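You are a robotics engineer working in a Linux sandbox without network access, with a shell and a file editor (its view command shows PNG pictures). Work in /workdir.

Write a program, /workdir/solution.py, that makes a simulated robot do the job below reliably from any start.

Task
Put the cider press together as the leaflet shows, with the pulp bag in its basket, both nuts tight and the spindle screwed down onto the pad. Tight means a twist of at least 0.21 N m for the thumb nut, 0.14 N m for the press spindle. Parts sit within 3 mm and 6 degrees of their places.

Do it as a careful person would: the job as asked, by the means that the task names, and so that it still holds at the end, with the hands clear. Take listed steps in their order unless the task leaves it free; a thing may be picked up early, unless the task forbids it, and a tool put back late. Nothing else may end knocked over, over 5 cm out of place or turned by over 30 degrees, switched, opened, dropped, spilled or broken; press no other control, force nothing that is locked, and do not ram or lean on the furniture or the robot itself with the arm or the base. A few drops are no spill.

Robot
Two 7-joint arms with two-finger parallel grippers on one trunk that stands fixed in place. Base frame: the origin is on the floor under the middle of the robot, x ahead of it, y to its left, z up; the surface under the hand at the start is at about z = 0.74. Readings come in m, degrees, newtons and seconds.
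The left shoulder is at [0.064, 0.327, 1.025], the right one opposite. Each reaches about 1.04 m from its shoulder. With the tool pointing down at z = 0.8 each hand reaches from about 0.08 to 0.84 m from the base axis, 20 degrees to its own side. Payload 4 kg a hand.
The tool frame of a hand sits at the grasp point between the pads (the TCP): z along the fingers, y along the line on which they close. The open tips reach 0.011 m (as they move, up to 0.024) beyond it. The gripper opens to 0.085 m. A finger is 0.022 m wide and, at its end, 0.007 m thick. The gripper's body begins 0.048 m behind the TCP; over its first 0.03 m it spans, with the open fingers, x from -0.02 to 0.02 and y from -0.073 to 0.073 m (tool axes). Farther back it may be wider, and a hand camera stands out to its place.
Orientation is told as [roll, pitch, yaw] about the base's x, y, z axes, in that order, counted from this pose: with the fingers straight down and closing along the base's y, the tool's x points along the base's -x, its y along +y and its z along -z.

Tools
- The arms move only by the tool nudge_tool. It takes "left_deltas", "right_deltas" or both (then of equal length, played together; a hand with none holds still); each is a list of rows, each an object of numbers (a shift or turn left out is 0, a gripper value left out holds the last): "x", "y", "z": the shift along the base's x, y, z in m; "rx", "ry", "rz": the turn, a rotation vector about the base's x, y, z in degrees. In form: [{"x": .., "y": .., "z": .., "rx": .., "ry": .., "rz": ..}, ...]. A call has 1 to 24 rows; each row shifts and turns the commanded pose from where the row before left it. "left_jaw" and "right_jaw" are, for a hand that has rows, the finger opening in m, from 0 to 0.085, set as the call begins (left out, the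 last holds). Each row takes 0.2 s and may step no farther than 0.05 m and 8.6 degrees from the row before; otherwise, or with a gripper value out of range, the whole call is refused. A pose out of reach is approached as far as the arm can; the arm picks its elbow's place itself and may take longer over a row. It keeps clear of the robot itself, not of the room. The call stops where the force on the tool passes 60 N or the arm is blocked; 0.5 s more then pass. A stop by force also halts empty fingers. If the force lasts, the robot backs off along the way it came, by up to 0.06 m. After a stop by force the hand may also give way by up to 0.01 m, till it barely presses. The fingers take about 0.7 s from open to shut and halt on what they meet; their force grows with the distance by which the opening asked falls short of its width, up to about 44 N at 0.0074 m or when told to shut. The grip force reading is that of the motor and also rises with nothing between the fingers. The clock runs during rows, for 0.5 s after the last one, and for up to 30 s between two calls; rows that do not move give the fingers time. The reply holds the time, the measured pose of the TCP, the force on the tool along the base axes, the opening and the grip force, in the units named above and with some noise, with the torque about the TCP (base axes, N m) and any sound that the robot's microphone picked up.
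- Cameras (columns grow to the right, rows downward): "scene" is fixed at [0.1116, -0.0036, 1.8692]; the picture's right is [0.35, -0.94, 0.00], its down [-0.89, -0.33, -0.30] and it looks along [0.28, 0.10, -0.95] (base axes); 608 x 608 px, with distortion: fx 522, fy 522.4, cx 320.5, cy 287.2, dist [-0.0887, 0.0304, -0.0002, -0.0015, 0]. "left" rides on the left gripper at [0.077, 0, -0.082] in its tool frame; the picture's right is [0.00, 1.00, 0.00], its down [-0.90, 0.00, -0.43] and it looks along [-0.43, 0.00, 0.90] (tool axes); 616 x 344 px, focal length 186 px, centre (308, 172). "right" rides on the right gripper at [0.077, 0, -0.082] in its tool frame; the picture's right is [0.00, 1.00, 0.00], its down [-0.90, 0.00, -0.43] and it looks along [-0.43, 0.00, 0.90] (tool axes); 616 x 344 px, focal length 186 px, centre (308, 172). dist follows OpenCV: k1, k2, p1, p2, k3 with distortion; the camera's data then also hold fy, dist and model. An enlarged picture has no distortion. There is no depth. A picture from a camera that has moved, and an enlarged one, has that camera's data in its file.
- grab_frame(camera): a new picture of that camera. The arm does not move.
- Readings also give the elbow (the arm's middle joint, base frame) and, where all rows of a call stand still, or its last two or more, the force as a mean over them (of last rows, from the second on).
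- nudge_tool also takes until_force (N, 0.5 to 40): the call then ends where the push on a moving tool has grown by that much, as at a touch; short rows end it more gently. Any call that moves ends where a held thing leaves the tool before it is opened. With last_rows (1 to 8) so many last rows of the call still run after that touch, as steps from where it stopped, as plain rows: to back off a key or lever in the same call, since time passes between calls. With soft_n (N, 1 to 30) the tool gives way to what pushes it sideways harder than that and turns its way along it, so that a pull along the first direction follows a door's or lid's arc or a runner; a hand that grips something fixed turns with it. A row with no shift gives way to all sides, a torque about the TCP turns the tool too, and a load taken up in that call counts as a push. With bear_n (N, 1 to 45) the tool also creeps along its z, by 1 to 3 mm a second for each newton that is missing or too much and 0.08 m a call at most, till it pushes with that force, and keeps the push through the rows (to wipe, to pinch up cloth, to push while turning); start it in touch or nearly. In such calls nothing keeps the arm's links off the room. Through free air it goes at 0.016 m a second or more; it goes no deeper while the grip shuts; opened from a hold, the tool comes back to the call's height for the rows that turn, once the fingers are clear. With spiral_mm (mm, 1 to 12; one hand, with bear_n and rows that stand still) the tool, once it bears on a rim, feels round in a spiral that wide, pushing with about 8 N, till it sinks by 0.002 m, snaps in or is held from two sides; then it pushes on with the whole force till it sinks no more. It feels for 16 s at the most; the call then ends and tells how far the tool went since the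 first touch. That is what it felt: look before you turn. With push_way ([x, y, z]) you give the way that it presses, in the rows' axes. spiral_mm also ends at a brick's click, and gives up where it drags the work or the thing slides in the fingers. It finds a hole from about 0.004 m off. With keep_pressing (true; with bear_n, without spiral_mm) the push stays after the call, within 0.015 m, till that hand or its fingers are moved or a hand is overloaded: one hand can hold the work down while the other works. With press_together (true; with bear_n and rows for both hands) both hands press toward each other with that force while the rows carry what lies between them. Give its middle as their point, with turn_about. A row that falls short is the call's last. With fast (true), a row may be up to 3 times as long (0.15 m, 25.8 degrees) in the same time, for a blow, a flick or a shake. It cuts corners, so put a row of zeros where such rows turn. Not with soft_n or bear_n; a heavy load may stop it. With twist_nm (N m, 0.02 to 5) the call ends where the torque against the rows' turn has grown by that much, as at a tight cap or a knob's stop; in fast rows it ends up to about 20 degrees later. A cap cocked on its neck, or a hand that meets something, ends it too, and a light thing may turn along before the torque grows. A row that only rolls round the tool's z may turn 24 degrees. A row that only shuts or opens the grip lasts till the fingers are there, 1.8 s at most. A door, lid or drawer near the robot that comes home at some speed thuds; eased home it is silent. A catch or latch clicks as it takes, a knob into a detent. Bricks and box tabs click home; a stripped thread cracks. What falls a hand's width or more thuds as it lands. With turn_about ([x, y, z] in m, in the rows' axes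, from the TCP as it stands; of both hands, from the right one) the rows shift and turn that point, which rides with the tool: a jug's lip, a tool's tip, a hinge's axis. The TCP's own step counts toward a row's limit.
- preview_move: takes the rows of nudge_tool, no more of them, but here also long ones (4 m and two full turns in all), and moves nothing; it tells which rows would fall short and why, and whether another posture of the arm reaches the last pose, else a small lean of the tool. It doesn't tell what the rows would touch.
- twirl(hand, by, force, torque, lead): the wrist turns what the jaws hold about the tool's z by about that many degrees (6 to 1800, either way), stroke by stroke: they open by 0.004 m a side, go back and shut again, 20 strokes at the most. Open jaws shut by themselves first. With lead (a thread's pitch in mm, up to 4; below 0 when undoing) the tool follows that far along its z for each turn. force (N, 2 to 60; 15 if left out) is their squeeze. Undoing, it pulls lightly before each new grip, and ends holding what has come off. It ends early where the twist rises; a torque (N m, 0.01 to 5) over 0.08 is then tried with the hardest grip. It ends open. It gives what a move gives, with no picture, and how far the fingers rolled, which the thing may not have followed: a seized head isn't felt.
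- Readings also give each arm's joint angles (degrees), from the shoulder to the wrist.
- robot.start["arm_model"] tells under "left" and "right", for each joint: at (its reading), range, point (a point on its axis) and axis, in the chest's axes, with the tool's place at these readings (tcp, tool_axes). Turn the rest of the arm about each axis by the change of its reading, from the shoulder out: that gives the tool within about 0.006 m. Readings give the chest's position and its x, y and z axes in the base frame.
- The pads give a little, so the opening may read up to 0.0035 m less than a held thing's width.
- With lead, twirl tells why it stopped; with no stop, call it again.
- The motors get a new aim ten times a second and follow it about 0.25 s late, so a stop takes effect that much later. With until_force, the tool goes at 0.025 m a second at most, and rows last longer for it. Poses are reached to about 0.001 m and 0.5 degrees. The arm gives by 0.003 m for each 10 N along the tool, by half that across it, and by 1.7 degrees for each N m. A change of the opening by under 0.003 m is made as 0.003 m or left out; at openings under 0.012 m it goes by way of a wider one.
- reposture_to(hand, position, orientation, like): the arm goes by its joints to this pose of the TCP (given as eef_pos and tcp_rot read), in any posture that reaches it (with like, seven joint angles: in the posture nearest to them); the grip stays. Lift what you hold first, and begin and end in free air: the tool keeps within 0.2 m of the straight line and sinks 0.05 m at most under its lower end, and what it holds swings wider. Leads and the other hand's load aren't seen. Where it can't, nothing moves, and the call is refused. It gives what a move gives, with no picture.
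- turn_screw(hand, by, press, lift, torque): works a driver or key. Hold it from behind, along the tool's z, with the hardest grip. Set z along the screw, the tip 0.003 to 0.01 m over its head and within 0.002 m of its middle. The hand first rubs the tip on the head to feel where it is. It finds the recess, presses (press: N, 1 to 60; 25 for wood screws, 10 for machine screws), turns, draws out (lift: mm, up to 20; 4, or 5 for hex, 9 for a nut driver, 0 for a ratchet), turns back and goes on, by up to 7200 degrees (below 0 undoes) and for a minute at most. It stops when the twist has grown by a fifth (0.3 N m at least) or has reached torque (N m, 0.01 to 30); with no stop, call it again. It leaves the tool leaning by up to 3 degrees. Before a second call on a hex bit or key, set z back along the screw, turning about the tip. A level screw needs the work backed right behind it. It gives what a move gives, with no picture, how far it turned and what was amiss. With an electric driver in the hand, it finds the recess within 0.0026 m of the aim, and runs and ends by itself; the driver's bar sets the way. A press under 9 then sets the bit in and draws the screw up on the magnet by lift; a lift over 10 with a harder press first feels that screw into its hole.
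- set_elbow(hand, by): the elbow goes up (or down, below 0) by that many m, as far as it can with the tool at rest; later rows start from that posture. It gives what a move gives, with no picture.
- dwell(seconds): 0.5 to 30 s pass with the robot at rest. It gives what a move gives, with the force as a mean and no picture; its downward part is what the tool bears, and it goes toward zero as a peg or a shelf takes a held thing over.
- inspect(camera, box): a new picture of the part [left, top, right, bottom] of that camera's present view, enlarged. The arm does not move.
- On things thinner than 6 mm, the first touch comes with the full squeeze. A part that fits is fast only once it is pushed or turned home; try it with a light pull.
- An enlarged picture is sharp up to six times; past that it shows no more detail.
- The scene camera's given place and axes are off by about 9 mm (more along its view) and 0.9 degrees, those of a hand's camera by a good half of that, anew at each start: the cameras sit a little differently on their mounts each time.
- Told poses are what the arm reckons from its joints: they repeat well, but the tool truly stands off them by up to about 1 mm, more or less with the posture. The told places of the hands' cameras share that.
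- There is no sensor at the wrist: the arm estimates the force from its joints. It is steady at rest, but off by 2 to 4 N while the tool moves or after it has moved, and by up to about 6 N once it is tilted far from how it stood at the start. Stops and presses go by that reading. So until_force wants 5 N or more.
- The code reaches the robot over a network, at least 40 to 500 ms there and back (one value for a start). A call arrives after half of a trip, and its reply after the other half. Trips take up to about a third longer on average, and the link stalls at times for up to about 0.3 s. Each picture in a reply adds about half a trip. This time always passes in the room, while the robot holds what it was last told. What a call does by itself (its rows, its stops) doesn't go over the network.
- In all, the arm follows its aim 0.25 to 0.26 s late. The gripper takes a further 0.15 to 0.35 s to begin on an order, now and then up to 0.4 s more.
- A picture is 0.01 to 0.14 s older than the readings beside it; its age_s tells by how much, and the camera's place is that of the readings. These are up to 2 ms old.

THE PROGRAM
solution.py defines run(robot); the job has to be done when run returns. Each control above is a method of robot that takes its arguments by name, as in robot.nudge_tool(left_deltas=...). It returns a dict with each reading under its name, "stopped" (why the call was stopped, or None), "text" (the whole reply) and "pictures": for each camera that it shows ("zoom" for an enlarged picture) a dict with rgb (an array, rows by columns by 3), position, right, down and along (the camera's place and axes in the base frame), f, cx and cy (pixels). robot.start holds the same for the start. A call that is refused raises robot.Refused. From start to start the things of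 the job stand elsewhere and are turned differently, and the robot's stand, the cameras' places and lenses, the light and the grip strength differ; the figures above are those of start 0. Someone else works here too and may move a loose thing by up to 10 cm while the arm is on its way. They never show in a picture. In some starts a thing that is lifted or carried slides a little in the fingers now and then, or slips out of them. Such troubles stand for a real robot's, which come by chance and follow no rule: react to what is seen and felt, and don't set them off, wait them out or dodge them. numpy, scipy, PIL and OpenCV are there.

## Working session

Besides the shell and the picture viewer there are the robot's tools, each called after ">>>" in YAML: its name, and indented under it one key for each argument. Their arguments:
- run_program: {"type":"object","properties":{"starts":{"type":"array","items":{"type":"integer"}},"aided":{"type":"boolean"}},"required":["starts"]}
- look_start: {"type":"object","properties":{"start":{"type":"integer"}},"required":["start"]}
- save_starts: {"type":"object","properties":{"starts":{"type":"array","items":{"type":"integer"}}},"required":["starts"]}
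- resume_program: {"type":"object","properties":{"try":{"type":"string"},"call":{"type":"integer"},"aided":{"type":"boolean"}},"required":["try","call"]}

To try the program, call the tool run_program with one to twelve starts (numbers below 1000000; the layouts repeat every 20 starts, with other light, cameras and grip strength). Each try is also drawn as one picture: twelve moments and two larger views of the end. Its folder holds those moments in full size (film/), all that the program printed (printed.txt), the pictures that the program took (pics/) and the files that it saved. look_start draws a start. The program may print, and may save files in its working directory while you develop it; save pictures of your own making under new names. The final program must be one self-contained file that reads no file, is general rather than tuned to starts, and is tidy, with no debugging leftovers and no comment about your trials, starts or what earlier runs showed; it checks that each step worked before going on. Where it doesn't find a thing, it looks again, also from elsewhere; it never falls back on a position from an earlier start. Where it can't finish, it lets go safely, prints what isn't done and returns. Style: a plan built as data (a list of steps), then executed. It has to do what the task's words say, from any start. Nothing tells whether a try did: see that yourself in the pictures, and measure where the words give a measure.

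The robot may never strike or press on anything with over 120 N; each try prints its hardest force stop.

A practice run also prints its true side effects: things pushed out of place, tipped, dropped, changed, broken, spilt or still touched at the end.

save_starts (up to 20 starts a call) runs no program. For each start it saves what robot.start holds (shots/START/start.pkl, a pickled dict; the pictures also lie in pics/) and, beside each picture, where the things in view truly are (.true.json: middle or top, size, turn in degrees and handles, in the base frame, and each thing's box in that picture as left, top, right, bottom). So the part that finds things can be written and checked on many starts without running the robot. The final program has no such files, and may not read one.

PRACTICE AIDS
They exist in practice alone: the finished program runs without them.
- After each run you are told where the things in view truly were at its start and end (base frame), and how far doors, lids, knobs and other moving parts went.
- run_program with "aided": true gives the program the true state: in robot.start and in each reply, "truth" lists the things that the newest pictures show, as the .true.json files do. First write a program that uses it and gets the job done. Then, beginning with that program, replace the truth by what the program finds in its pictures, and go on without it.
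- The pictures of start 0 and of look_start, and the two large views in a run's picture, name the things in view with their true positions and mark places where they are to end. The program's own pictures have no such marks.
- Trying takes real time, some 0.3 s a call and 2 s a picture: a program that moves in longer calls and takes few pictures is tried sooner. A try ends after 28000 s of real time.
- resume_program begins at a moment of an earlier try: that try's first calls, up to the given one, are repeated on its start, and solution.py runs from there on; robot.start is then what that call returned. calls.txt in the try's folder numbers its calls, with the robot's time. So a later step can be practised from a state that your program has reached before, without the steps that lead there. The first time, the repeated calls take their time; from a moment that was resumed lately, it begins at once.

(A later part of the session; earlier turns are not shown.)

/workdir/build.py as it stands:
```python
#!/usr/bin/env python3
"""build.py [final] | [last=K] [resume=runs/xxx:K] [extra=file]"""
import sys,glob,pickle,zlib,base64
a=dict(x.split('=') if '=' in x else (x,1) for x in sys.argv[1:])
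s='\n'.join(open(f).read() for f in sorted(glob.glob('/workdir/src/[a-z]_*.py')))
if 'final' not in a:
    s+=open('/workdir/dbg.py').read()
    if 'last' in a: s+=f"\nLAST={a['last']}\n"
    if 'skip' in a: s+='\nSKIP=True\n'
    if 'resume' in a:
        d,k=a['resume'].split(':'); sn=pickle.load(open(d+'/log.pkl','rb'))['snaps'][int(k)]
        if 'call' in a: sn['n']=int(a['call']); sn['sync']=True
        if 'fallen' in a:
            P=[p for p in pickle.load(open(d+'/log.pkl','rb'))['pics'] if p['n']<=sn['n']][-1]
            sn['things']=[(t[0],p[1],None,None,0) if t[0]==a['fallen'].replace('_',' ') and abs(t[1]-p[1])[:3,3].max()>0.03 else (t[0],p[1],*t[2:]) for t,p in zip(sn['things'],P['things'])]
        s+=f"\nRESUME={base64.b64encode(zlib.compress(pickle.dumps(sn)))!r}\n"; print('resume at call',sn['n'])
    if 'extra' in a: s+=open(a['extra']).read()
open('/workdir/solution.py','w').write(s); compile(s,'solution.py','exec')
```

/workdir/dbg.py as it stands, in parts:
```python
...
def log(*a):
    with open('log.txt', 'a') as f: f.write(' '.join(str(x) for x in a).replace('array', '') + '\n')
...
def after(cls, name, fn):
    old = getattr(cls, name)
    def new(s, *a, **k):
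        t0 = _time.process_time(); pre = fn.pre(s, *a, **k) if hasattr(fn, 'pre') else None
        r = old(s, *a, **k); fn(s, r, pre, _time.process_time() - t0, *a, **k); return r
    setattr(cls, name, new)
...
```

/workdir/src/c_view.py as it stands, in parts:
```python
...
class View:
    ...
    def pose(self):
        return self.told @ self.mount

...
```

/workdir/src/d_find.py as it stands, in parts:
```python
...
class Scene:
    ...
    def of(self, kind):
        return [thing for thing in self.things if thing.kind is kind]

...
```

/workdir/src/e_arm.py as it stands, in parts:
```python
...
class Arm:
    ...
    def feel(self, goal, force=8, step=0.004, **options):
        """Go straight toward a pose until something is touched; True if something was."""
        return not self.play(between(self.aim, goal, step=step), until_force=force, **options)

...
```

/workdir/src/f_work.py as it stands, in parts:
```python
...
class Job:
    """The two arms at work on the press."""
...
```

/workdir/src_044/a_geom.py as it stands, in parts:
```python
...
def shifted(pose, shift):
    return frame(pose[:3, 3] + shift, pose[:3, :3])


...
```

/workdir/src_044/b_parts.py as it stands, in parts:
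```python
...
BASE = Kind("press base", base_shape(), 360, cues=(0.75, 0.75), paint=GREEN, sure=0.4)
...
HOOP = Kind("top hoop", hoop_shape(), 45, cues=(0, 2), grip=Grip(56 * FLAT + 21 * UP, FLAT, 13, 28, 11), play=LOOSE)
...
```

```bash
cd /workdir && cat > tmp/x_push.py <<'EOF'

_let_go0 = Job.let_go
def _let_go(job, arm, on=None):
    thing = arm.held
    if thing.kind is HOOP and on is not None and not getattr(thing, 'pushed', False):
        thing.pushed = True
        a = (1e4 * job.scene.of(BASE)[0].pose[0, 3]) % 6.283
        arm.feel(shifted(arm.aim, 0.0035 * np.array([math.cos(a), math.sin(a), 0])), step=0.001)
        log('PUSHED', round(math.degrees(a)))
    return _let_go0(job, arm, on)
Job.let_go = _let_go
_sits0 = Job.sits
def _sits(job, thing, place, views):
    ok = _sits0(job, thing, place, views)
    thing.asked = getattr(thing, 'asked', 0) + 1
    return ok and not (thing.kind is HOOP and thing.asked <= 2)
Job.sits = _sits
after(Job, 'centre', lambda s, r, pre, dt, t, p: log('CENTRED', t.kind.name))
EOF
./py build.py last=12 extra=tmp/x_push.py && cat L S
```

```text
#!/bin/bash
# L run : short log (no plain moves)
sed 's/ q=\[[^]]* \([-0-9]*\)\]/ q7=\1/' runs/$1/log.txt | grep -v inspec | grep -E -v '^#[0-9]+ nudge_ . deltas=[^ ]* (jaw=[0-9.]* )?(until_force=8 )?t=[^S]*$' | cut -c1-${2:-300}
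#!/bin/bash
# S run step [width]: short log of one step
awk -v k=$2 '/^STEP/{on=($2==k)} on' runs/$1/log.txt | sed 's/ q=\[[^]]* \([-0-9]*\)\]/ q7=\1/; s/ t=[0-9.]*//; s/nudge_ //; s/deltas=//; s/stopped in row [0-9]* ([a-z]* hand): //; s/until_force/uf/; s/-0\.0\b/0/g; s/0\.0\b/0/g' | grep -v inspec | grep -E -v '^#[0-9]+ . [^ ]* (jaw=[0-9.]* )?(uf=8 )?p=[^S]*$' | sed 's/  */ /g' | cut -c1-${3:-190}
```

>>> run_program:
  starts: [169,170,171,172,173,174,175,176,177,165,137]

```text
start 169: the program ran to its end; ended at 756 s after 380 calls; force stops 0; side effects: none; picture: runs/060_start169/film.png
truly, at the start (base frame, m): press base middle [0.356, 0.057, 0.831], turned -95.0 degrees; pocket ring middle [0.338, 0.3, 0.752], turned -73.0 degrees; stave middle [0.488, 0.454, 0.792], turned -92.0 degrees; stave middle [0.486, 0.388, 0.792], turned -92.0 degrees; stave middle [0.485, 0.322, 0.792], turned -92.0 degrees; stave middle [0.483, 0.256, 0.792], turned -92.0 degrees; stave middle [0.533, 0.453, 0.792], turned -92.0 degrees; stave middle [0.531, 0.387, 0.792], turned -92.0 degrees; stave middle [0.53, 0.321, 0.792], turned -92.0 degrees; stave middle [0.528, 0.255, 0.792], turned -92.0 degrees; top hoop middle [0.345, -0.196, 0.75], turned -95.0 degrees; pulp bag middle [0.386, 0.484, 0.784], turned 156.0 degrees; pressing plate middle [0.419, -0.454, 0.755], turned -73.0 degrees; pressure pad middle [0.327, -0.326, 0.748], turned -164.0 degrees; cross beam middle [0.593, -0.37, 0.748], turned -63.0 degrees; thumb nut middle [0.492, -0.123, 0.747], turned 78.0 degrees
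truly, at the end (base frame, m): press base middle [0.356, 0.057, 0.831], turned -95.0 degrees; pocket ring middle [0.368, 0.056, 0.788], turned -140.0 degrees; stave middle [0.343, 0.008, 0.826], turned -28.0 degrees; stave middle [0.319, 0.081, 0.826], turned -118.0 degrees; stave middle [0.393, 0.104, 0.826], turned -27.0 degrees; stave middle [0.416, 0.031, 0.826], turned -117.0 degrees; stave middle [0.384, 0.005, 0.826], turned 17.0 degrees; stave middle [0.316, 0.04, 0.826], turned -73.0 degrees; stave middle [0.352, 0.108, 0.826], turned 17.0 degrees; stave middle [0.419, 0.072, 0.826], turned -73.0 degrees; top hoop middle [0.368, 0.056, 0.864], turned -96.0 degrees; pulp bag middle [0.366, 0.057, 0.826], turned 90.0 degrees; pressing plate middle [0.419, -0.454, 0.755], turned -73.0 degrees; pressure pad middle [0.327, -0.326, 0.748], turned -164.0 degrees; cross beam middle [0.593, -0.37, 0.748], turned -63.0 degrees; thumb nut middle [0.492, -0.123, 0.747], turned 78.0 degrees
set the top hoop on the staves: the top hoop does not sit right
put the pulp bag in the basket: the pulp bag slipped out of the fingers
put the pulp bag in the basket: the pulp bag slipped out of the fingers
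The press is put together.

start 170: the program ran to its end; ended at 540 s after 346 calls; force stops 0; side effects: none; picture: runs/060_start170/film.png
truly, at the start (base frame, m): press base middle [0.433, 0.052, 0.831], turned 161.0 degrees; pocket ring middle [0.367, 0.337, 0.752], turned -97.0 degrees; stave middle [0.488, 0.444, 0.792], turned -89.0 degrees; stave middle [0.489, 0.378, 0.792], turned -89.0 degrees; stave middle [0.49, 0.312, 0.792], turned -89.0 degrees; stave middle [0.491, 0.246, 0.792], turned -89.0 degrees; stave middle [0.533, 0.445, 0.792], turned -89.0 degrees; stave middle [0.534, 0.379, 0.792], turned -89.0 degrees; stave middle [0.535, 0.313, 0.792], turned -89.0 degrees; stave middle [0.536, 0.247, 0.792], turned -89.0 degrees; top hoop middle [0.361, -0.181, 0.75], turned -92.0 degrees; pulp bag middle [0.702, 0.372, 0.784], turned -87.0 degrees; pressing plate middle [0.385, -0.414, 0.755], turned -177.0 degrees; pressure pad middle [0.484, -0.189, 0.748], turned -43.0 degrees; cross beam middle [0.616, -0.248, 0.748], turned -91.0 degrees; thumb nut middle [0.492, -0.272, 0.747], turned 118.0 degrees
truly, at the end (base frame, m): press base middle [0.433, 0.052, 0.831], turned 161.0 degrees; pocket ring middle [0.429, 0.041, 0.788], turned -154.0 degrees; stave middle [0.432, -0.013, 0.826], turned 3.0 degrees; stave middle [0.375, 0.038, 0.826], turned -86.0 degrees; stave middle [0.427, 0.095, 0.826], turned 3.0 degrees; stave middle [0.483, 0.045, 0.826], turned -87.0 degrees; stave middle [0.469, 0.005, 0.826], turned -132.0 degrees; stave middle [0.393, 0.001, 0.826], turned -41.0 degrees; stave middle [0.389, 0.077, 0.826], turned -132.0 degrees; stave middle [0.465, 0.082, 0.826], turned -42.0 degrees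; top hoop middle [0.43, 0.04, 0.864], turned -64.0 degrees; pulp bag middle [0.429, 0.041, 0.826], turned -137.0 degrees; pressing plate middle [0.385, -0.414, 0.755], turned -177.0 degrees; pressure pad middle [0.484, -0.189, 0.748], turned -43.0 degrees; cross beam middle [0.616, -0.248, 0.748], turned -91.0 degrees; thumb nut middle [0.492, -0.272, 0.747], turned 118.0 degrees
stand stave 3 in its pocket: the stave does not sit right
set the top hoop on the staves: the top hoop does not sit right
The press is put together.

start 171: the program ran to its end; ended at 705 s after 361 calls; force stops 0; side effects: none; picture: runs/060_start171/film.png
truly, at the start (base frame, m): press base middle [0.432, -0.05, 0.831], turned 174.0 degrees; pocket ring middle [0.287, 0.214, 0.752], turned 9.0 degrees; stave middle [0.423, 0.391, 0.792], turned -76.0 degrees; stave middle [0.44, 0.327, 0.792], turned -76.0 degrees; stave middle [0.456, 0.264, 0.792], turned -76.0 degrees; stave middle [0.473, 0.2, 0.792], turned -76.0 degrees; stave middle [0.467, 0.403, 0.792], turned -76.0 degrees; stave middle [0.483, 0.339, 0.792], turned -76.0 degrees; stave middle [0.5, 0.275, 0.792], turned -76.0 degrees; stave middle [0.516, 0.211, 0.792], turned -76.0 degrees; top hoop middle [0.309, -0.341, 0.75], turned -15.0 degrees; pulp bag middle [0.311, 0.383, 0.784], turned 19.0 degrees; pressing plate middle [0.32, -0.546, 0.755], turned 52.0 degrees; pressure pad middle [0.364, -0.205, 0.748], turned -180.0 degrees; cross beam middle [0.503, -0.379, 0.748], turned -90.0 degrees; thumb nut middle [0.442, -0.44, 0.747], turned -3.0 degrees
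truly, at the end (base frame, m): press base middle [0.432, -0.05, 0.831], turned 174.0 degrees; pocket ring middle [0.431, -0.062, 0.788], turned -6.0 degrees; stave middle [0.447, -0.114, 0.826], turned -164.0 degrees; stave middle [0.38, -0.077, 0.826], turned -74.0 degrees; stave middle [0.417, -0.011, 0.826], turned 16.0 degrees; stave middle [0.483, -0.047, 0.826], turned -73.0 degrees; stave middle [0.478, -0.087, 0.826], turned -118.0 degrees; stave middle [0.405, -0.109, 0.826], turned -29.0 degrees; stave middle [0.384, -0.036, 0.826], turned -118.0 degrees; stave middle [0.457, -0.015, 0.826], turned -28.0 degrees; top hoop middle [0.431, -0.065, 0.865], turned -5.0 degrees; pulp bag middle [0.431, -0.062, 0.826], turned -32.0 degrees; pressing plate middle [0.32, -0.546, 0.755], turned 52.0 degrees; pressure pad middle [0.364, -0.205, 0.748], turned -180.0 degrees; cross beam middle [0.503, -0.379, 0.748], turned -90.0 degrees; thumb nut middle [0.442, -0.44, 0.747], turned -3.0 degrees
set the top hoop on the staves: the top hoop does not sit right
set the top hoop on the staves: the top hoop does not sit right
The press is put together.

start 172: the program ran to its end; ended at 611 s after 341 calls; force stops 0; side effects: none; picture: runs/060_start172/film.png
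truly, at the start (base frame, m): press base middle [0.495, 0.001, 0.831], turned -94.0 degrees; pocket ring middle [0.397, 0.248, 0.752], turned -94.0 degrees; stave middle [0.555, 0.413, 0.792], turned -95.0 degrees; stave middle [0.549, 0.348, 0.792], turned -95.0 degrees; stave middle [0.543, 0.282, 0.792], turned -95.0 degrees; stave middle [0.537, 0.216, 0.792], turned -95.0 degrees; stave middle [0.6, 0.409, 0.792], turned -95.0 degrees; stave middle [0.594, 0.344, 0.792], turned -95.0 degrees; stave middle [0.588, 0.278, 0.792], turned -95.0 degrees; stave middle [0.582, 0.212, 0.792], turned -95.0 degrees; top hoop middle [0.406, -0.246, 0.75], turned -107.0 degrees; pulp bag middle [0.42, 0.45, 0.784], turned -149.0 degrees; pressing plate middle [0.41, -0.429, 0.755], turned 42.0 degrees; pressure pad middle [0.58, -0.225, 0.748], turned 142.0 degrees; cross beam middle [0.658, -0.308, 0.748], turned -85.0 degrees; thumb nut middle [0.336, -0.069, 0.747], turned 90.0 degrees
truly, at the end (base frame, m): press base middle [0.495, 0.001, 0.831], turned -94.0 degrees; pocket ring middle [0.507, 0.0, 0.788], turned -140.0 degrees; stave middle [0.482, -0.048, 0.826], turned -27.0 degrees; stave middle [0.459, 0.025, 0.826], turned -118.0 degrees; stave middle [0.531, 0.048, 0.826], turned -27.0 degrees; stave middle [0.558, 0.016, 0.826], turned 108.0 degrees; stave middle [0.523, -0.052, 0.826], turned 18.0 degrees; stave middle [0.456, -0.017, 0.826], turned -73.0 degrees; stave middle [0.49, 0.052, 0.826], turned 18.0 degrees; stave middle [0.554, -0.025, 0.826], turned -118.0 degrees; top hoop middle [0.508, 0.0, 0.865], turned -96.0 degrees; pulp bag middle [0.506, 0.001, 0.826], turned 148.0 degrees; pressing plate middle [0.41, -0.429, 0.755], turned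 42.0 degrees; pressure pad middle [0.58, -0.225, 0.748], turned 142.0 degrees; cross beam middle [0.658, -0.308, 0.748], turned -85.0 degrees; thumb nut middle [0.336, -0.069, 0.747], turned 90.0 degrees
set the top hoop on the staves: the top hoop does not sit right
The press is put together.

start 173: the program ran to its end; ended at 652 s after 349 calls; force stops 0; side effects: none; picture: runs/060_start173/film.png
truly, at the start (base frame, m): press base middle [0.393, 0.101, 0.831], turned 10.0 degrees; pocket ring middle [0.33, 0.395, 0.752], turned 168.0 degrees; stave middle [0.473, 0.54, 0.792], turned -87.0 degrees; stave middle [0.476, 0.474, 0.792], turned -87.0 degrees; stave middle [0.48, 0.408, 0.792], turned -87.0 degrees; stave middle [0.484, 0.342, 0.792], turned -87.0 degrees; stave middle [0.518, 0.543, 0.792], turned -87.0 degrees; stave middle [0.521, 0.477, 0.792], turned -87.0 degrees; stave middle [0.525, 0.411, 0.792], turned -87.0 degrees; stave middle [0.529, 0.345, 0.792], turned -87.0 degrees; top hoop middle [0.38, -0.137, 0.75], turned 108.0 degrees; pulp bag middle [0.276, 0.551, 0.784], turned -160.0 degrees; pressing plate middle [0.331, -0.381, 0.755], turned 45.0 degrees; pressure pad middle [0.619, 0.013, 0.748], turned 26.0 degrees; cross beam middle [0.553, -0.19, 0.748], turned -95.0 degrees; thumb nut middle [0.623, -0.155, 0.747], turned 37.0 degrees
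truly, at the end (base frame, m): press base middle [0.393, 0.101, 0.831], turned 10.0 degrees; pocket ring middle [0.391, 0.112, 0.788], turned 146.0 degrees; stave middle [0.42, 0.067, 0.826], turned -147.0 degrees; stave middle [0.346, 0.082, 0.826], turned -57.0 degrees; stave middle [0.361, 0.157, 0.826], turned 33.0 degrees; stave middle [0.436, 0.141, 0.826], turned -56.0 degrees; stave middle [0.443, 0.101, 0.826], turned -102.0 degrees; stave middle [0.38, 0.058, 0.826], turned -12.0 degrees; stave middle [0.338, 0.123, 0.826], turned -102.0 degrees; stave middle [0.402, 0.165, 0.826], turned -12.0 degrees; top hoop middle [0.389, 0.111, 0.864], turned 146.0 degrees; pulp bag middle [0.391, 0.112, 0.826], turned 127.0 degrees; pressing plate middle [0.331, -0.381, 0.755], turned 45.0 degrees; pressure pad middle [0.619, 0.013, 0.748], turned 26.0 degrees; cross beam middle [0.553, -0.19, 0.748], turned -95.0 degrees; thumb nut middle [0.623, -0.155, 0.747], turned 37.0 degrees
set the top hoop on the staves: the top hoop does not sit right
The press is put together.

start 174: the program ran to its end; ended at 628 s after 341 calls; force stops 0; side effects: none; picture: runs/060_start174/film.png
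truly, at the start (base frame, m): press base middle [0.409, -0.054, 0.831], turned -91.0 degrees; pocket ring middle [0.302, 0.235, 0.752], turned -84.0 degrees; stave middle [0.473, 0.376, 0.792], turned -88.0 degrees; stave middle [0.476, 0.31, 0.792], turned -88.0 degrees; stave middle [0.478, 0.244, 0.792], turned -88.0 degrees; stave middle [0.481, 0.178, 0.792], turned -88.0 degrees; stave middle [0.518, 0.378, 0.792], turned -88.0 degrees; stave middle [0.521, 0.312, 0.792], turned -88.0 degrees; stave middle [0.523, 0.246, 0.792], turned -88.0 degrees; stave middle [0.526, 0.18, 0.792], turned -88.0 degrees; top hoop middle [0.265, -0.285, 0.75], turned 6.0 degrees; pulp bag middle [0.274, 0.402, 0.784], turned 30.0 degrees; pressing plate middle [0.369, -0.462, 0.755], turned -68.0 degrees; pressure pad middle [0.414, -0.273, 0.748], turned 16.0 degrees; cross beam middle [0.557, -0.342, 0.748], turned -84.0 degrees; thumb nut middle [0.263, -0.119, 0.747], turned 78.0 degrees
truly, at the end (base frame, m): press base middle [0.409, -0.054, 0.831], turned -91.0 degrees; pocket ring middle [0.421, -0.055, 0.788], turned -136.0 degrees; stave middle [0.401, -0.104, 0.826], turned -23.0 degrees; stave middle [0.372, -0.034, 0.826], turned -113.0 degrees; stave middle [0.443, -0.006, 0.826], turned -23.0 degrees; stave middle [0.471, -0.077, 0.826], turned -113.0 degrees; stave middle [0.442, -0.105, 0.826], turned -158.0 degrees; stave middle [0.372, -0.075, 0.826], turned -68.0 degrees; stave middle [0.402, -0.005, 0.826], turned -158.0 degrees; stave middle [0.472, -0.035, 0.826], turned -68.0 degrees; top hoop middle [0.424, -0.053, 0.865], turned 44.0 degrees; pulp bag middle [0.421, -0.054, 0.826], turned -46.0 degrees; pressing plate middle [0.369, -0.462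, 0.755], turned -68.0 degrees; pressure pad middle [0.414, -0.273, 0.748], turned 16.0 degrees; cross beam middle [0.557, -0.342, 0.748], turned -84.0 degrees; thumb nut middle [0.263, -0.119, 0.747], turned 78.0 degrees
set the top hoop on the staves: the top hoop does not sit right
The press is put together.

start 175: the program ran to its end; ended at 640 s after 407 calls; force stops 0; side effects: none; picture: runs/060_start175/film.png
truly, at the start (base frame, m): press base middle [0.445, 0.099, 0.831], turned -90.0 degrees; pocket ring middle [0.304, 0.34, 0.752], turned -90.0 degrees; stave middle [0.455, 0.547, 0.792], turned -92.0 degrees; stave middle [0.453, 0.481, 0.792], turned -92.0 degrees; stave middle [0.451, 0.415, 0.792], turned -92.0 degrees; stave middle [0.449, 0.349, 0.792], turned -92.0 degrees; stave middle [0.5, 0.546, 0.792], turned -92.0 degrees; stave middle [0.498, 0.48, 0.792], turned -92.0 degrees; stave middle [0.496, 0.414, 0.792], turned -92.0 degrees; stave middle [0.494, 0.348, 0.792], turned -92.0 degrees; top hoop middle [0.293, -0.15, 0.75], turned -92.0 degrees; pulp bag middle [0.343, 0.565, 0.784], turned -148.0 degrees; pressure pad middle [0.438, -0.152, 0.748], turned 77.0 degrees; cross beam middle [0.53, -0.238, 0.748], turned -97.0 degrees; thumb nut middle [0.459, -0.344, 0.747], turned 80.0 degrees; thumb nut middle [0.463, -0.22, 0.747], turned -153.0 degrees
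truly, at the end (base frame, m): press base middle [0.445, 0.099, 0.831], turned -90.0 degrees; pocket ring middle [0.457, 0.099, 0.788], turned -135.0 degrees; stave middle [0.437, 0.049, 0.826], turned 158.0 degrees; stave middle [0.407, 0.119, 0.826], turned -112.0 degrees; stave middle [0.436, 0.149, 0.826], turned 23.0 degrees; stave middle [0.507, 0.119, 0.826], turned -67.0 degrees; stave middle [0.478, 0.049, 0.826], turned -157.0 degrees; stave middle [0.408, 0.078, 0.826], turned -67.0 degrees; stave middle [0.478, 0.149, 0.826], turned -21.0 degrees; stave middle [0.507, 0.078, 0.826], turned -112.0 degrees; top hoop middle [0.458, 0.101, 0.865], turned -90.0 degrees; pulp bag middle [0.457, 0.099, 0.826], turned 136.0 degrees; pressing plate middle [0.258, -0.311, 0.755], turned 165.0 degrees; pressure pad middle [0.438, -0.152, 0.748], turned 77.0 degrees; cross beam middle [0.53, -0.238, 0.748], turned -97.0 degrees; thumb nut middle [0.459, -0.344, 0.747], turned 80.0 degrees
stand stave 5 in its pocket: the stave does not sit right
set the top hoop on the staves: the top hoop does not sit right
The press is put together.

start 176: the program ran to its end; ended at 563 s after 358 calls; force stops 0; side effects: none; picture: runs/060_start176/film.png
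truly, at the start (base frame, m): press base middle [0.43, -0.002, 0.831], turned -92.0 degrees; pocket ring middle [0.308, 0.221, 0.752], turned -90.0 degrees; stave middle [0.463, 0.429, 0.792], turned -100.0 degrees; stave middle [0.452, 0.364, 0.792], turned -100.0 degrees; stave middle [0.44, 0.299, 0.792], turned -100.0 degrees; stave middle [0.428, 0.234, 0.792], turned -100.0 degrees; stave middle [0.507, 0.422, 0.792], turned -100.0 degrees; stave middle [0.496, 0.357, 0.792], turned -100.0 degrees; stave middle [0.484, 0.292, 0.792], turned -100.0 degrees; stave middle [0.473, 0.227, 0.792], turned -100.0 degrees; top hoop middle [0.282, -0.24, 0.75], turned -99.0 degrees; pulp bag middle [0.305, 0.417, 0.784], turned 88.0 degrees; pressing plate middle [0.337, -0.489, 0.755], turned -95.0 degrees; pressure pad middle [0.266, 0.072, 0.748], turned 165.0 degrees; cross beam middle [0.454, -0.356, 0.748], turned -85.0 degrees; thumb nut middle [0.278, -0.39, 0.747], turned -146.0 degrees
truly, at the end (base frame, m): press base middle [0.43, -0.002, 0.831], turned -92.0 degrees; pocket ring middle [0.441, -0.002, 0.788], turned 179.0 degrees; stave middle [0.391, -0.022, 0.826], turned -69.0 degrees; stave middle [0.391, 0.019, 0.826], turned -114.0 degrees; stave middle [0.462, 0.048, 0.826], turned -23.0 degrees; stave middle [0.491, -0.024, 0.826], turned -113.0 degrees; stave middle [0.42, -0.052, 0.826], turned -23.0 degrees; stave middle [0.421, 0.048, 0.826], turned 22.0 degrees; stave middle [0.491, 0.018, 0.826], turned -68.0 degrees; stave middle [0.461, -0.052, 0.826], turned -158.0 degrees; top hoop middle [0.442, -0.002, 0.864], turned -92.0 degrees; pulp bag middle [0.441, -0.002, 0.826], turned 27.0 degrees; pressing plate middle [0.337, -0.489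, 0.755], turned -95.0 degrees; pressure pad middle [0.266, 0.072, 0.748], turned 165.0 degrees; cross beam middle [0.454, -0.356, 0.748], turned -85.0 degrees; thumb nut middle [0.278, -0.39, 0.747], turned -146.0 degrees
stand stave 6 in its pocket: the stave does not sit right
set the top hoop on the staves: the top hoop does not sit right
The press is put together.

start 177: the program ran to its end; ended at 548 s after 353 calls; force stops 0; side effects: none; picture: runs/060_start177/film.png
truly, at the start (base frame, m): press base middle [0.552, -0.007, 0.831], turned -96.0 degrees; pocket ring middle [0.415, 0.287, 0.752], turned -71.0 degrees; stave middle [0.547, 0.404, 0.792], turned -88.0 degrees; stave middle [0.55, 0.338, 0.792], turned -88.0 degrees; stave middle [0.552, 0.272, 0.792], turned -88.0 degrees; stave middle [0.554, 0.206, 0.792], turned -88.0 degrees; stave middle [0.592, 0.406, 0.792], turned -88.0 degrees; stave middle [0.595, 0.34, 0.792], turned -88.0 degrees; stave middle [0.597, 0.274, 0.792], turned -88.0 degrees; stave middle [0.599, 0.208, 0.792], turned -88.0 degrees; top hoop middle [0.413, -0.253, 0.75], turned -1.0 degrees; pulp bag middle [0.355, 0.447, 0.784], turned 102.0 degrees; pressing plate middle [0.387, -0.421, 0.755], turned 146.0 degrees; pressure pad middle [0.54, -0.488, 0.748], turned -5.0 degrees; cross beam middle [0.619, -0.322, 0.748], turned -88.0 degrees; thumb nut middle [0.764, -0.34, 0.747], turned -152.0 degrees
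truly, at the end (base frame, m): press base middle [0.552, -0.007, 0.831], turned -96.0 degrees; pocket ring middle [0.564, -0.008, 0.788], turned -51.0 degrees; stave middle [0.616, 0.007, 0.826], turned -74.0 degrees; stave middle [0.539, -0.056, 0.826], turned -29.0 degrees; stave middle [0.516, 0.017, 0.826], turned -119.0 degrees; stave middle [0.549, 0.043, 0.826], turned -163.0 degrees; stave middle [0.612, -0.034, 0.826], turned -118.0 degrees; stave middle [0.58, -0.06, 0.826], turned 17.0 degrees; stave middle [0.513, -0.024, 0.826], turned -73.0 degrees; stave middle [0.59, 0.039, 0.826], turned 152.0 degrees; top hoop middle [0.564, -0.009, 0.864], turned 39.0 degrees; pulp bag middle [0.563, -0.009, 0.826], turned 36.0 degrees; pressing plate middle [0.387, -0.421, 0.755], turned 146.0 degrees; pressure pad middle [0.54, -0.488, 0.748], turned -5.0 degrees; cross beam middle [0.619, -0.322, 0.748], turned -88.0 degrees; thumb nut middle [0.764, -0.34, 0.747], turned -152.0 degrees
set the top hoop on the staves: the top hoop does not sit right
The press is put together.

start 165: the program ran to its end; ended at 536 s after 335 calls; force stops 0; side effects: none; picture: runs/060_start165/film.png
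truly, at the start (base frame, m): press base middle [0.427, 0.003, 0.831], turned 177.0 degrees; pocket ring middle [0.299, 0.27, 0.752], turned 80.0 degrees; stave middle [0.433, 0.439, 0.792], turned -94.0 degrees; stave middle [0.429, 0.373, 0.792], turned -94.0 degrees; stave middle [0.424, 0.307, 0.792], turned -94.0 degrees; stave middle [0.42, 0.242, 0.792], turned -94.0 degrees; stave middle [0.478, 0.436, 0.792], turned -94.0 degrees; stave middle [0.474, 0.37, 0.792], turned -94.0 degrees; stave middle [0.469, 0.304, 0.792], turned -94.0 degrees; stave middle [0.465, 0.239, 0.792], turned -94.0 degrees; top hoop middle [0.327, -0.25, 0.75], turned -85.0 degrees; pulp bag middle [0.317, 0.452, 0.784], turned -118.0 degrees; pressing plate middle [0.388, -0.429, 0.755], turned -29.0 degrees; pressure pad middle [0.506, -0.228, 0.748], turned -180.0 degrees; cross beam middle [0.591, -0.306, 0.748], turned -176.0 degrees; thumb nut middle [0.632, -0.391, 0.747], turned -143.0 degrees
truly, at the end (base frame, m): press base middle [0.427, 0.003, 0.831], turned 177.0 degrees; pocket ring middle [0.427, -0.009, 0.788], turned 42.0 degrees; stave middle [0.476, -0.033, 0.826], turned -114.0 degrees; stave middle [0.376, -0.027, 0.826], turned -70.0 degrees; stave middle [0.41, 0.042, 0.826], turned 19.0 degrees; stave middle [0.451, 0.039, 0.826], turned -25.0 degrees; stave middle [0.445, -0.06, 0.826], turned 20.0 degrees; stave middle [0.404, -0.058, 0.826], turned -25.0 degrees; stave middle [0.379, 0.014, 0.826], turned -116.0 degrees; stave middle [0.478, 0.008, 0.826], turned -71.0 degrees; top hoop middle [0.427, -0.008, 0.865], turned -47.0 degrees; pulp bag middle [0.427, -0.008, 0.826], turned 180.0 degrees; pressing plate middle [0.388, -0.429, 0.755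], turned -29.0 degrees; pressure pad middle [0.506, -0.228, 0.748], turned -180.0 degrees; cross beam middle [0.591, -0.306, 0.748], turned -176.0 degrees; thumb nut middle [0.632, -0.391, 0.747], turned -143.0 degrees
set the top hoop on the staves: the top hoop does not sit right
The press is put together.

start 137: the program ran to its end; ended at 653 s after 339 calls; force stops 0; side effects: none; picture: runs/060_start137/film.png
truly, at the start (base frame, m): press base middle [0.552, -0.007, 0.831], turned -96.0 degrees; pocket ring middle [0.415, 0.287, 0.752], turned -71.0 degrees; stave middle [0.547, 0.404, 0.792], turned -88.0 degrees; stave middle [0.55, 0.338, 0.792], turned -88.0 degrees; stave middle [0.552, 0.272, 0.792], turned -88.0 degrees; stave middle [0.554, 0.206, 0.792], turned -88.0 degrees; stave middle [0.592, 0.406, 0.792], turned -88.0 degrees; stave middle [0.595, 0.34, 0.792], turned -88.0 degrees; stave middle [0.597, 0.274, 0.792], turned -88.0 degrees; stave middle [0.599, 0.208, 0.792], turned -88.0 degrees; top hoop middle [0.413, -0.253, 0.75], turned -1.0 degrees; pulp bag middle [0.355, 0.447, 0.784], turned 102.0 degrees; pressing plate middle [0.387, -0.421, 0.755], turned 146.0 degrees; pressure pad middle [0.54, -0.488, 0.748], turned -5.0 degrees; cross beam middle [0.619, -0.322, 0.748], turned -88.0 degrees; thumb nut middle [0.764, -0.34, 0.747], turned -152.0 degrees
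truly, at the end (base frame, m): press base middle [0.552, -0.007, 0.831], turned -96.0 degrees; pocket ring middle [0.564, -0.008, 0.788], turned -51.0 degrees; stave middle [0.616, 0.008, 0.826], turned -73.0 degrees; stave middle [0.538, -0.055, 0.826], turned -29.0 degrees; stave middle [0.517, 0.018, 0.826], turned -118.0 degrees; stave middle [0.549, 0.043, 0.826], turned -163.0 degrees; stave middle [0.612, -0.034, 0.826], turned -118.0 degrees; stave middle [0.58, -0.06, 0.826], turned 17.0 degrees; stave middle [0.513, -0.023, 0.826], turned -73.0 degrees; stave middle [0.59, 0.039, 0.826], turned 152.0 degrees; top hoop middle [0.564, -0.009, 0.864], turned 40.0 degrees; pulp bag middle [0.564, -0.008, 0.826], turned 36.0 degrees; pressing plate middle [0.387, -0.421, 0.755], turned 146.0 degrees; pressure pad middle [0.54, -0.488, 0.748], turned -5.0 degrees; cross beam middle [0.619, -0.322, 0.748], turned -88.0 degrees; thumb nut middle [0.764, -0.34, 0.747], turned -152.0 degrees
set the top hoop on the staves: the top hoop does not sit right
The press is put together.
```

```bash
cd /workdir; for s in 169 170 171 172 173 174 175 176 177 165 137; do echo == $s; awk '/^STEP/{on=($2==10)} on' runs/060_start$s/log.txt | grep -E 'CONFIRM|PUSHED|CENTRED|LOCATE|PRINT|LOWER|CHOOSE' | cut -c1-200; done
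```

```text
== 169
CHOOSE top hoop right [51.7373 21.4303 21.    ] yaw -117 lean 0 final 0.2s
LOCATE top hoop [ 0.5  0.4  0.   0.   0.  -0.2]  0.5s
LOWER True [1.2 0.9 4.3]
PUSHED 47
CONFIRM top hoop False [1.8 3.8 0.  0.  0.  0.2] 
PRINT set the top hoop on the staves: the top hoop does not sit right
CONFIRM top hoop False [2.  3.2 0.  0.  0.  0.3] 
CHOOSE top hoop left [51.7373 21.4303 21.    ] yaw 108 lean 0 final 0.1s
LOCATE top hoop [-1.6  1.  -0.   0.   0.  -0.4]  1.1s
CENTRED top hoop
CONFIRM top hoop True [ 1.   1.1  0.   0.   0.  -1.7] 
== 170
CHOOSE top hoop right [51.7373 21.4303 21.    ] yaw -115 lean 0 final 0.2s
LOCATE top hoop [-0.4  0.7  0.   0.   0.   0.2]  0.4s
LOWER True [0.7 0.9 4.8]
PUSHED 13
CONFIRM top hoop False [ 3.5 -0.5  0.   0.   0.   0.1] 
PRINT set the top hoop on the staves: the top hoop does not sit right
CONFIRM top hoop False [ 3.5 -1.2  0.   0.   0.  -0.1] 
CHOOSE top hoop left [51.7373 21.4303 21.    ] yaw 138 lean 0 final 0.1s
LOCATE top hoop [ 1.8 -0.8 -0.   0.   0.   0.2]  1.2s
CENTRED top hoop
CONFIRM top hoop True [ 0.2 -0.7  0.   0.   0.   0.8] 
== 171
CHOOSE top hoop right [51.7373 21.4303 21.    ] yaw -128 lean 0 final 0.2s
LOCATE top hoop [0.1 0.3 0.  0.  0.  0. ]  0.6s
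LOWER True [0.6 0.3 5.1]
PUSHED 259
CONFIRM top hoop False [-2.9 -2.   0.   0.   0.   0.3] 
PRINT set the top hoop on the staves: the top hoop does not sit right
CONFIRM top hoop False [-2.5 -2.7  0.   0.   0.   0.2] 
CHOOSE top hoop right [51.7373 21.4303 21.    ] yaw -118 lean 0 final 0.1s
LOCATE top hoop [ 0.1  0.4 -0.   0.   0.   0.1]  0.9s
CENTRED top hoop
CONFIRM top hoop False [-0.9 -1.8  0.   0.   0.   0.7] 
PRINT set the top hoop on the staves: the top hoop does not sit right
CONFIRM top hoop True [-1.1 -2.3  0.   0.   0.   0.5] 
== 172
CHOOSE top hoop right [51.7373 21.4303 21.    ] yaw -130 lean 0 final 0.2s
LOCATE top hoop [-0.2  1.3  0.   0.   0.   0.1]  0.6s
LOWER True [ 1.  -0.2  5.3]
PUSHED 84
CONFIRM top hoop False [ 2.7  1.1  0.   0.   0.  -0.6] 
PRINT set the top hoop on the staves: the top hoop does not sit right
CONFIRM top hoop False [ 2.7  1.1  0.   0.   0.  -0.7] 
CHOOSE top hoop left [51.7373 21.4303 21.    ] yaw 107 lean 0 final 0.1s
LOCATE top hoop [-0.8  0.9 -0.   0.   0.  -0.5]  1.3s
CENTRED top hoop
CONFIRM top hoop True [ 1.6 -0.7  0.   0.   0.  -0.8] 
== 173
CHOOSE top hoop right [51.7373 21.4303 21.    ] yaw -139 lean 0 final 0.2s
LOCATE top hoop [ 0.6  0.3  0.   0.   0.  -0.1]  0.4s
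LOWER True [0.1 0.2 6. ]
PUSHED 210
CONFIRM top hoop False [-3.1  2.1  0.   0.   0.  -0.4] 
PRINT set the top hoop on the staves: the top hoop does not sit right
CONFIRM top hoop False [-3.4  1.2  0.   0.   0.   0. ] 
CHOOSE top hoop left [51.7373 21.4303 21.    ] yaw 123 lean 0 final 0.1s
LOCATE top hoop [ 0.6  0.8 -0.   0.   0.   0.2]  1.2s
CENTRED top hoop
CONFIRM top hoop True [-1.4  0.4  0.   0.   0.   0.6] 
== 174
CHOOSE top hoop right [51.7373 21.4303 21.    ] yaw -152 lean 8 final 0.2s
LOCATE top hoop [-0.   0.4  0.   0.   0.  -0. ]  0.5s
LOWER True [ 0.6 -0.   5.9]
PUSHED 70
CONFIRM top hoop False [2.8 1.6 0.  0.  0.  0. ] 
PRINT set the top hoop on the staves: the top hoop does not sit right
CONFIRM top hoop False [2.6 0.7 0.  0.  0.  0.1] 
CHOOSE top hoop right [51.7373 21.4303 21.    ] yaw -113 lean 0 final 0.1s
LOCATE top hoop [ 0.6  0.2 -0.   0.   0.  -0.2]  1.3s
CENTRED top hoop
CONFIRM top hoop True [ 0.9 -0.6  0.   0.   0.  -1.5] 
== 175
CHOOSE top hoop right [51.7373 21.4303 21.    ] yaw -114 lean 0 final 0.2s
LOCATE top hoop [-1.1  0.7  0.   0.   0.   0.2]  0.5s
LOWER True [0.7 0.1 5.3]
PUSHED 89
CONFIRM top hoop False [ 0.3  3.3  0.   0.   0.  -0.7] 
PRINT set the top hoop on the staves: the top hoop does not sit right
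CONFIRM top hoop False [ 0.5  2.9  0.   0.   0.  -0.5] 
CHOOSE top hoop left [51.7373 21.4303 21.    ] yaw 113 lean 0 final 0.1s
LOCATE top hoop [ 3.3 -3.6 -0.   0.   0.  -0.6]  1.1s
CENTRED top hoop
CONFIRM top hoop True [ 0.9  1.7  0.   0.   0.  -0.5] 
== 176
CHOOSE top hoop right [51.7373 21.4303 21.    ] yaw -121 lean 0 final 0.2s
LOCATE top hoop [ 0.2  0.7  0.   0.   0.  -0.5]  0.4s
LOWER True [ 1.7 -0.4  2.9]
PUSHED 43
CONFIRM top hoop True [ 0.9 -0.4  0.   0.   0.  -0.6] 
PRINT set the top hoop on the staves: the top hoop does not sit right
CONFIRM top hoop True [ 1.  -0.9  0.   0.   0.  -0.6] 
CHOOSE top hoop right [51.7373 21.4303 21.    ] yaw -114 lean 0 final 0.1s
LOCATE top hoop [ 0.6  0.4 -0.   0.   0.  -0.2]  1.3s
CENTRED top hoop
CONFIRM top hoop True [-0.3 -0.7  0.   0.   0.  -0.9] 
== 177
CHOOSE top hoop right [51.7373 21.4303 21.    ] yaw -159 lean 0 final 0.2s
LOCATE top hoop [ 0.6 -0.3  0.   0.   0.  -0.2]  0.5s
LOWER True [0.5 0.1 5.2]
PUSHED 160
CONFIRM top hoop False [-1.4  3.1  0.   0.   0.  -0.2] 
PRINT set the top hoop on the staves: the top hoop does not sit right
CONFIRM top hoop False [-1.8  2.9  0.   0.   0.  -0.3] 
CHOOSE top hoop right [51.7373 21.4303 21.    ] yaw -118 lean 0 final 0.1s
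LOCATE top hoop [ 0.6  0.1 -0.   0.   0.  -0. ]  1.2s
CENTRED top hoop
CONFIRM top hoop True [-0.5 -1.   0.   0.   0.   0.1] 
== 165
CHOOSE top hoop right [51.7373 21.4303 21.    ] yaw -152 lean 0 final 0.2s
LOCATE top hoop [ 0.4 -0.5  0.   0.   0.  -0.1]  0.4s
LOWER True [0.4 0.  4.7]
PUSHED 39
CONFIRM top hoop False [3.5 0.2 0.  0.  0.  0.4] 
PRINT set the top hoop on the staves: the top hoop does not sit right
CONFIRM top hoop False [3.3 0.3 0.  0.  0.  0.5] 
CHOOSE top hoop right [51.7373 21.4303 21.    ] yaw -114 lean 0 final 0.1s
LOCATE top hoop [ 0.7  0.1 -0.   0.   0.  -0.2]  1.1s
CENTRED top hoop
CONFIRM top hoop True [ 0.3  0.7  0.   0.   0.  -0.4] 
== 137
CHOOSE top hoop right [51.7373 21.4303 21.    ] yaw -158 lean 0 final 0.2s
LOCATE top hoop [-0.5  1.8 -0.   0.   0.  -0. ]  0.5s
LOWER True [ 0.7 -0.7  8.1]
PUSHED 174
CONFIRM top hoop False [-2.7  2.7  0.   0.   0.   0.2] 
PRINT set the top hoop on the staves: the top hoop does not sit right
CONFIRM top hoop False [-2.3  2.3  0.   0.   0.   0.1] 
CHOOSE top hoop right [51.7373 21.4303 21.    ] yaw -118 lean 0 final 0.1s
LOCATE top hoop [ 0.5 -0.1 -0.   0.   0.  -0. ]  1.3s
CENTRED top hoop
CONFIRM top hoop True [-0.1 -0.3  0.   0.   0.   0.4] 
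```

```bash
cd /workdir && awk '/^STEP/{on=($2==10)} on' runs/060_start174/log.txt | sed 's/ q=\[[^]]*\]//' | cut -c1-230; grep -n "HOOP" src/b_parts.py; grep -n "RING\b" src/b_parts.py; grep -n "STAVE" src/b_parts.py
```

```text
STEP 10 set the top hoop on the staves after call 268 cpu 87
CHOOSE top hoop right [51.7373 21.4303 21.    ] yaw -152 lean 8 final 0.2s
#269 nudge_ l deltas=20r[-22.8,554.8,148.5,-0.1,-0.0,68.0] t=510.2 p=[421. 450.1 1079.4] e=[1. 0.1 -0.6][-0.2 -0. 0.1] F=[1 -1 0] Tz=0.1 w=21.6
#270 nudge_ r deltas=11r[-127.9,115.4,-253.2,-6.5,3.9,-61.6] jaw=0.028 t=513.2 p=[291.9 -334.3 826.2] e=[-0.3 0.5 -0.4][-0.2 -0.1 0.1] F=[0 0 2] Tz=-0.02 w=28.4
#271 inspec r box=[0, 0, 616, 344]
   refine top hoop [-0.   0.4  0.   0.   0.  -0. ] 0.72
   refine top hoop [ 0.   0.4  0.   0.   0.  -3.4] 0.72
   refine top hoop [-4.3 -1.   0.   0.   0.  -0.2] 0.36
LOCATE top hoop [-0.   0.4  0.   0.   0.  -0. ]  0.5s
#272 nudge_ r deltas=1r[-0.1,0.4,0.0,0.0,0.0,-0.0] jaw=0.028 t=515.4 p=[292. -334.3 826.8] e=[-0.1 0.1 0.2][-0.1 -0.2 0.2] F=[0 1 2] Tz=-0.05 w=28.4
#273 nudge_ r deltas=7r[0.0,0.0,-32.0,-0.0,0.0,-0.0] until_force=8 t=517.6 p=[292.4 -334.1 794.8] e=[0.3 0.3 0.2][-0. -0.1 0.2] F=[0 0 1] Tz=-0.06 w=28.4
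#274 nudge_ r deltas=5r[0.0,0.0,-19.0,0.0,0.0,0.0] until_force=8 t=519.4 p=[292.5 -334.2 775.8] e=[0.4 0.2 0.2][-0. -0.1 0.2] F=[0 1 1] Tz=-0.03 w=28.4
#275 nudge_ r deltas=1r[-0.3,-0.2,-0.2,0.0,0.1,-0.2] t=520.4 p=[292.3 -334.1 775.4] e=[0.4 0.5 -0. ][0. 0. 0.] F=[0 0 1] Tz=-0.11 w=28.4
#276 nudge_ r deltas=1r[0.0,0.0,0.0,0.0,0.0,0.0] jaw=0.0 t=522.0 p=[292.1 -334.2 775.3] e=[0.2 0.4 -0.1][-0.1 -0. 0.1] F=[0 0 2] Tz=-0.05 w=12.0
#277 nudge_ r deltas=3r[0.0,0.0,30.0,0.0,0.0,0.0] t=523.5 p=[292.1 -334.6 805.7] e=[0.2 -0. 0.3][-0.1 -0. 0.1] F=[1 0 -1] Tz=-0.11 w=12.0
#278 nudge_ r deltas=14r[198.4,268.0,121.0,-0.1,-0.0,38.6] t=527.4 p=[490.1 -66.5 926.8] e=[-0.1 0.1 0.4][0. 0. -0.2] F=[1 0 1] Tz=-0.02 w=12.0
#279 inspec r box=[0, 0, 555, 310]
#280 inspec r box=[0, 0, 616, 344]
#281 inspec r box=[111, 47, 418, 218]
#282 nudge_ r deltas=1r[-15.6,-8.2,-4.1,0.0,-0.0,0.0] t=530.0 p=[474.7 -75. 922.9] e=[0. -0.2 0.6][0.1 -0.1 0.2] F=[0 0 0] Tz=-0.17 w=12.0
#283 inspec r box=[0, 0, 554, 310]
#284 inspec r box=[0, 0, 616, 344]
#285 inspec r box=[105, 27, 439, 213]
HOLD 1.5s [-0.3 -0.7 -1.   0.2 -0.3 -0. ]  PRIOR 
   refine press base [ 1.3 -2.2  0.   0.   0.  -0.6] 0.77
   refine pocket ring [0.2 0.6 0.  0.  0.  0.6] 0.74
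LINEUP [-1.4 -0.5  1.2 -0.2  0.3  0.1] 2.4s
#286 nudge_ r deltas=1r[-1.1,-1.2,0.0,0.2,-0.4,-0.1] t=534.5 p=[473.6 -76.4 923. ] e=[0. -0.4 0.7][0.1 -0.1 -0.2] F=[0 -1 -1] Tz=-0.24 w=12.0
#287 nudge_ r deltas=3r[0.0,0.0,-11.0,0.0,-0.0,0.0] until_force=8 t=535.9 p=[473.5 -76.6 910.9] e=[-0.1 -0.6 -0.4][-0. -0. -0.] F=[1 1 -1] Tz=-0.15 w=12.0
#288 nudge_ r deltas=1r[0.1,0.5,0.3,0.0,0.0,0.0] t=536.9 p=[473.9 -75.2 911.8] e=[0.2 0.3 0.2][0. -0.1 -0. ] F=[0 0 -1] Tz=-0.08 w=12.0
#289 nudge_ r deltas=1r[-0.2,-0.6,-0.4,-0.0,0.1,0.0] t=537.9 p=[473.5 -76.7 911.4] e=[0.1 -0.6 0.2][0.1 -0.2 -0. ] F=[1 0 -1] Tz=-0.11 w=12.0
#290 nudge_ r deltas=1r[0.1,0.6,-0.1,-0.0,0.1,0.0] t=538.9 p=[473.2 -74.9 910.9] e=[-0.3 0.7 -0.2][0. -0.2 -0.1] F=[1 0 -1] Tz=-0.14 w=12.0
#291 nudge_ r deltas=1r[0.3,-0.9,0.3,0.0,0.0,0.0] t=540.0 p=[473.6 -76.9 911.8] e=[-0.2 -0.5 0.4][0.1 -0.3 -0.2] F=[1 0 -1] Tz=-0.16 w=12.0
#292 nudge_ r deltas=12r[0.0,0.0,-29.0,0.0,0.0,0.0] until_force=10 t=542.9 p=[474.2 -76. 894.2] e=[0.4 0.4 11.8][0. -0.2 -0.1] F=[1 0 0] Tz=0.03 w=12.0 STOP=stopped in row 11 (right hand): felt
LOWER True [ 0.6 -0.   5.9]
#293 nudge_ r deltas=4r[1.2,3.3,0.0,0.0,0.0,0.0] until_force=8 t=544.6 p=[474.9 -73.1 894.4] e=[-0.5 -0.4 0.2][0. 0. 0.] F=[0 0 0] Tz=0.03 w=12.0
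PUSHED 70
#294 nudge_ r deltas=1r[0.0,0.0,0.0,0.0,0.0,0.0] jaw=0.028 t=546.0 p=[474.9 -73.1 894.5] e=[-0.5 -0.4 0.3][0.1 -0. 0. ] F=[0 0 0] Tz=0.01 w=28.4
#295 nudge_ r deltas=4r[0.0,0.0,46.0,0.0,0.0,0.0] t=547.6 p=[474.7 -73.6 940.6] e=[-0.7 -0.9 0.4][0.1 -0. 0. ] F=[0 1 0] Tz=-0.17 w=28.4
#296 inspec r box=[35, 11, 474, 256]
   refine top hoop [2.8 1.6 0.  0.  0.  0. ] 0.69
   fit tip [ 0.2 -0.3  0.9 -1.1 -0.1 -0. ] 0.73
CONFIRM top hoop False [2.8 1.6 0.  0.  0.  0. ] 
PRINT set the top hoop on the staves: the top hoop does not sit right
#297 nudge_ l deltas=1r[0.0,0.0,0.0,0.0,0.0,0.0] t=549.3 p=[420.9 449.2 1078.8] e=[-0.1 -0.9 -0.6][0.2 0.1 -0.1] F=[1 -1 0] Tz=0.15 w=21.6
#298 nudge_ r deltas=1r[0.0,0.0,0.0,0.0,0.0,0.0] t=550.4 p=[474.6 -73.5 940.3] e=[-0.1 0.1 -0.3][-0.1 0. -0. ] F=[1 1 0] Tz=-0.18 w=28.4
#299 nudge_ r deltas=5r[-49.3,-4.2,56.8,7.6,-0.7,31.8] jaw=0.085 t=552.4 p=[425. -77.4 997.4] e=[-0.4 0.4 -0. ][-0.3 0.2 -0.1] F=[0 1 1] Tz=-0.13 w=85.2
#300 inspec r box=[160, 24, 490, 208]
#301 nudge_ r deltas=14r[-28.8,30.7,-0.0,0.0,-0.0,-110.0] jaw=0.085 t=556.5 p=[395.7 -46.2 997.8] e=[-0.9 1. 0.4][0.2 0.2 0. ] F=[1 0 1] Tz=-0.16 w=85.2
#302 inspec r box=[130, 15, 479, 210]
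#303 nudge_ r deltas=11r[25.0,-7.8,2.4,8.7,6.8,-80.0] jaw=0.085 t=560.1 p=[421.1 -54.7 999.8] e=[-0.5 0.3 -0.1][0.2 -0.2 -0.1] F=[1 0 0] Tz=-0.04 w=85.2
#304 inspec r box=[165, 30, 461, 195]
   refine top hoop [2.6 0.7 0.  0.  0.  0.1] 0.63
   fit tip [-0.2  0.   0.9  0.3  0.   0. ] 0.65
CONFIRM top hoop False [2.6 0.7 0.  0.  0.  0.1] 
CHOOSE top hoop right [51.7373 21.4303 21.    ] yaw -113 lean 0 final 0.1s
#305 nudge_ r deltas=20r[-50.9,23.8,-60.6,-1.9,-8.3,158.5] jaw=0.028 t=566.3 p=[371. -30.6 939.9] e=[0.3 0.5 0.6][-0.1 0.3 0.5] F=[0 0 0] Tz=-0.09 w=28.0
#306 inspec r box=[0, 0, 616, 344]
   refine press base [0.5 0.9 0.  0.  0.  0.8] 0.55
   refine pocket ring [-1.   1.4  0.   0.   0.   0.4] 0.63
   refine top hoop [-1.1  0.2  0.   0.   0.  -1.4] 0.71
LOCATE top hoop [ 0.6  0.2 -0.   0.   0.  -0.2]  1.3s
#307 nudge_ r deltas=1r[0.3,0.7,0.0,0.0,0.0,-0.2] jaw=0.028 t=569.3 p=[371.7 -29.4 939.7] e=[0.7 1. 0.4][-0.1 0.4 0.1] F=[1 0 1] Tz=-0.04 w=28.0
#308 nudge_ r deltas=7r[0.0,0.0,-32.0,0.0,-0.0,0.0] until_force=8 t=571.5 p=[371.7 -29.9 906.8] e=[0.7 0.5 -0.5][-0.2 0.4 0.1] F=[0 1 0] Tz=-0.18 w=28.0
#309 nudge_ r deltas=5r[0.0,0.0,-19.0,0.0,-0.0,0.0] until_force=8 t=573.3 p=[371.2 -29.5 887.9] e=[0.2 0.9 -0.4][-0.1 0.4 0.1] F=[0 -1 1] Tz=-0.03 w=28.0
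#310 nudge_ r deltas=1r[-0.1,-0.7,0.3,0.1,-0.3,-0.0] t=574.3 p=[370.7 -30.3 888.4] e=[-0.2 0.8 -0.2][-0.2 0.5 0.1] F=[0 0 1] Tz=-0.01 w=28.0
#311 nudge_ r deltas=1r[0.0,0.0,0.0,0.0,0.0,0.0] jaw=0.0 t=575.7 p=[371.6 -30.3 888.6] e=[0.7 0.8 -0. ][-0.3 0.2 0.1] F=[-1 1 2] Tz=-0.03 w=12.0
#312 nudge_ r deltas=2r[-0.9,-1.5,0.0,0.0,0.0,0.0] until_force=8 t=576.9 p=[371. -31.2 888.7] e=[1. 1.4 0.1][-0.2 0.1 0.1] F=[0 2 1] Tz=0.06 w=12.0
#313 nudge_ r deltas=1r[0.0,0.0,0.0,0.0,0.0,0.0] jaw=0.028 t=578.3 p=[370.6 -31.6 888.8] e=[0.6 1. 0.2][-0.1 0.1 0.2] F=[0 1 1] Tz=0.02 w=28.4
#314 nudge_ r deltas=4r[0.0,0.0,46.0,0.0,0.0,0.0] t=579.9 p=[370.6 -32.1 935.2] e=[0.6 0.5 0.6][-0. 0.1 0.2] F=[0 0 0] Tz=-0.17 w=28.4
CENTRED top hoop
#315 inspec r box=[179, 25, 616, 269]
   refine top hoop [ 0.9 -0.6  0.   0.   0.  -1.5] 0.72
   fit tip [-0.1  0.2  0.9 -0.   0.3  0. ] 0.74
CONFIRM top hoop True [ 0.9 -0.6  0.   0.   0.  -1.5] 
262:HOOP = Kind("top hoop", hoop_shape(), 45, cues=(0, 2), grip=Grip(56 * FLAT + 21 * UP, FLAT, 13, 28, 11), play=LOOSE)
257:RING = Kind("pocket ring", ring_shape(), 45, cues=(2, 1), painted=pockets_shape(), sure=0.38,
259:STAVE = Kind("stave", stave_shape(), 180, cues=(0.8, 0.8), paint=(38, 12, 0.35),
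```

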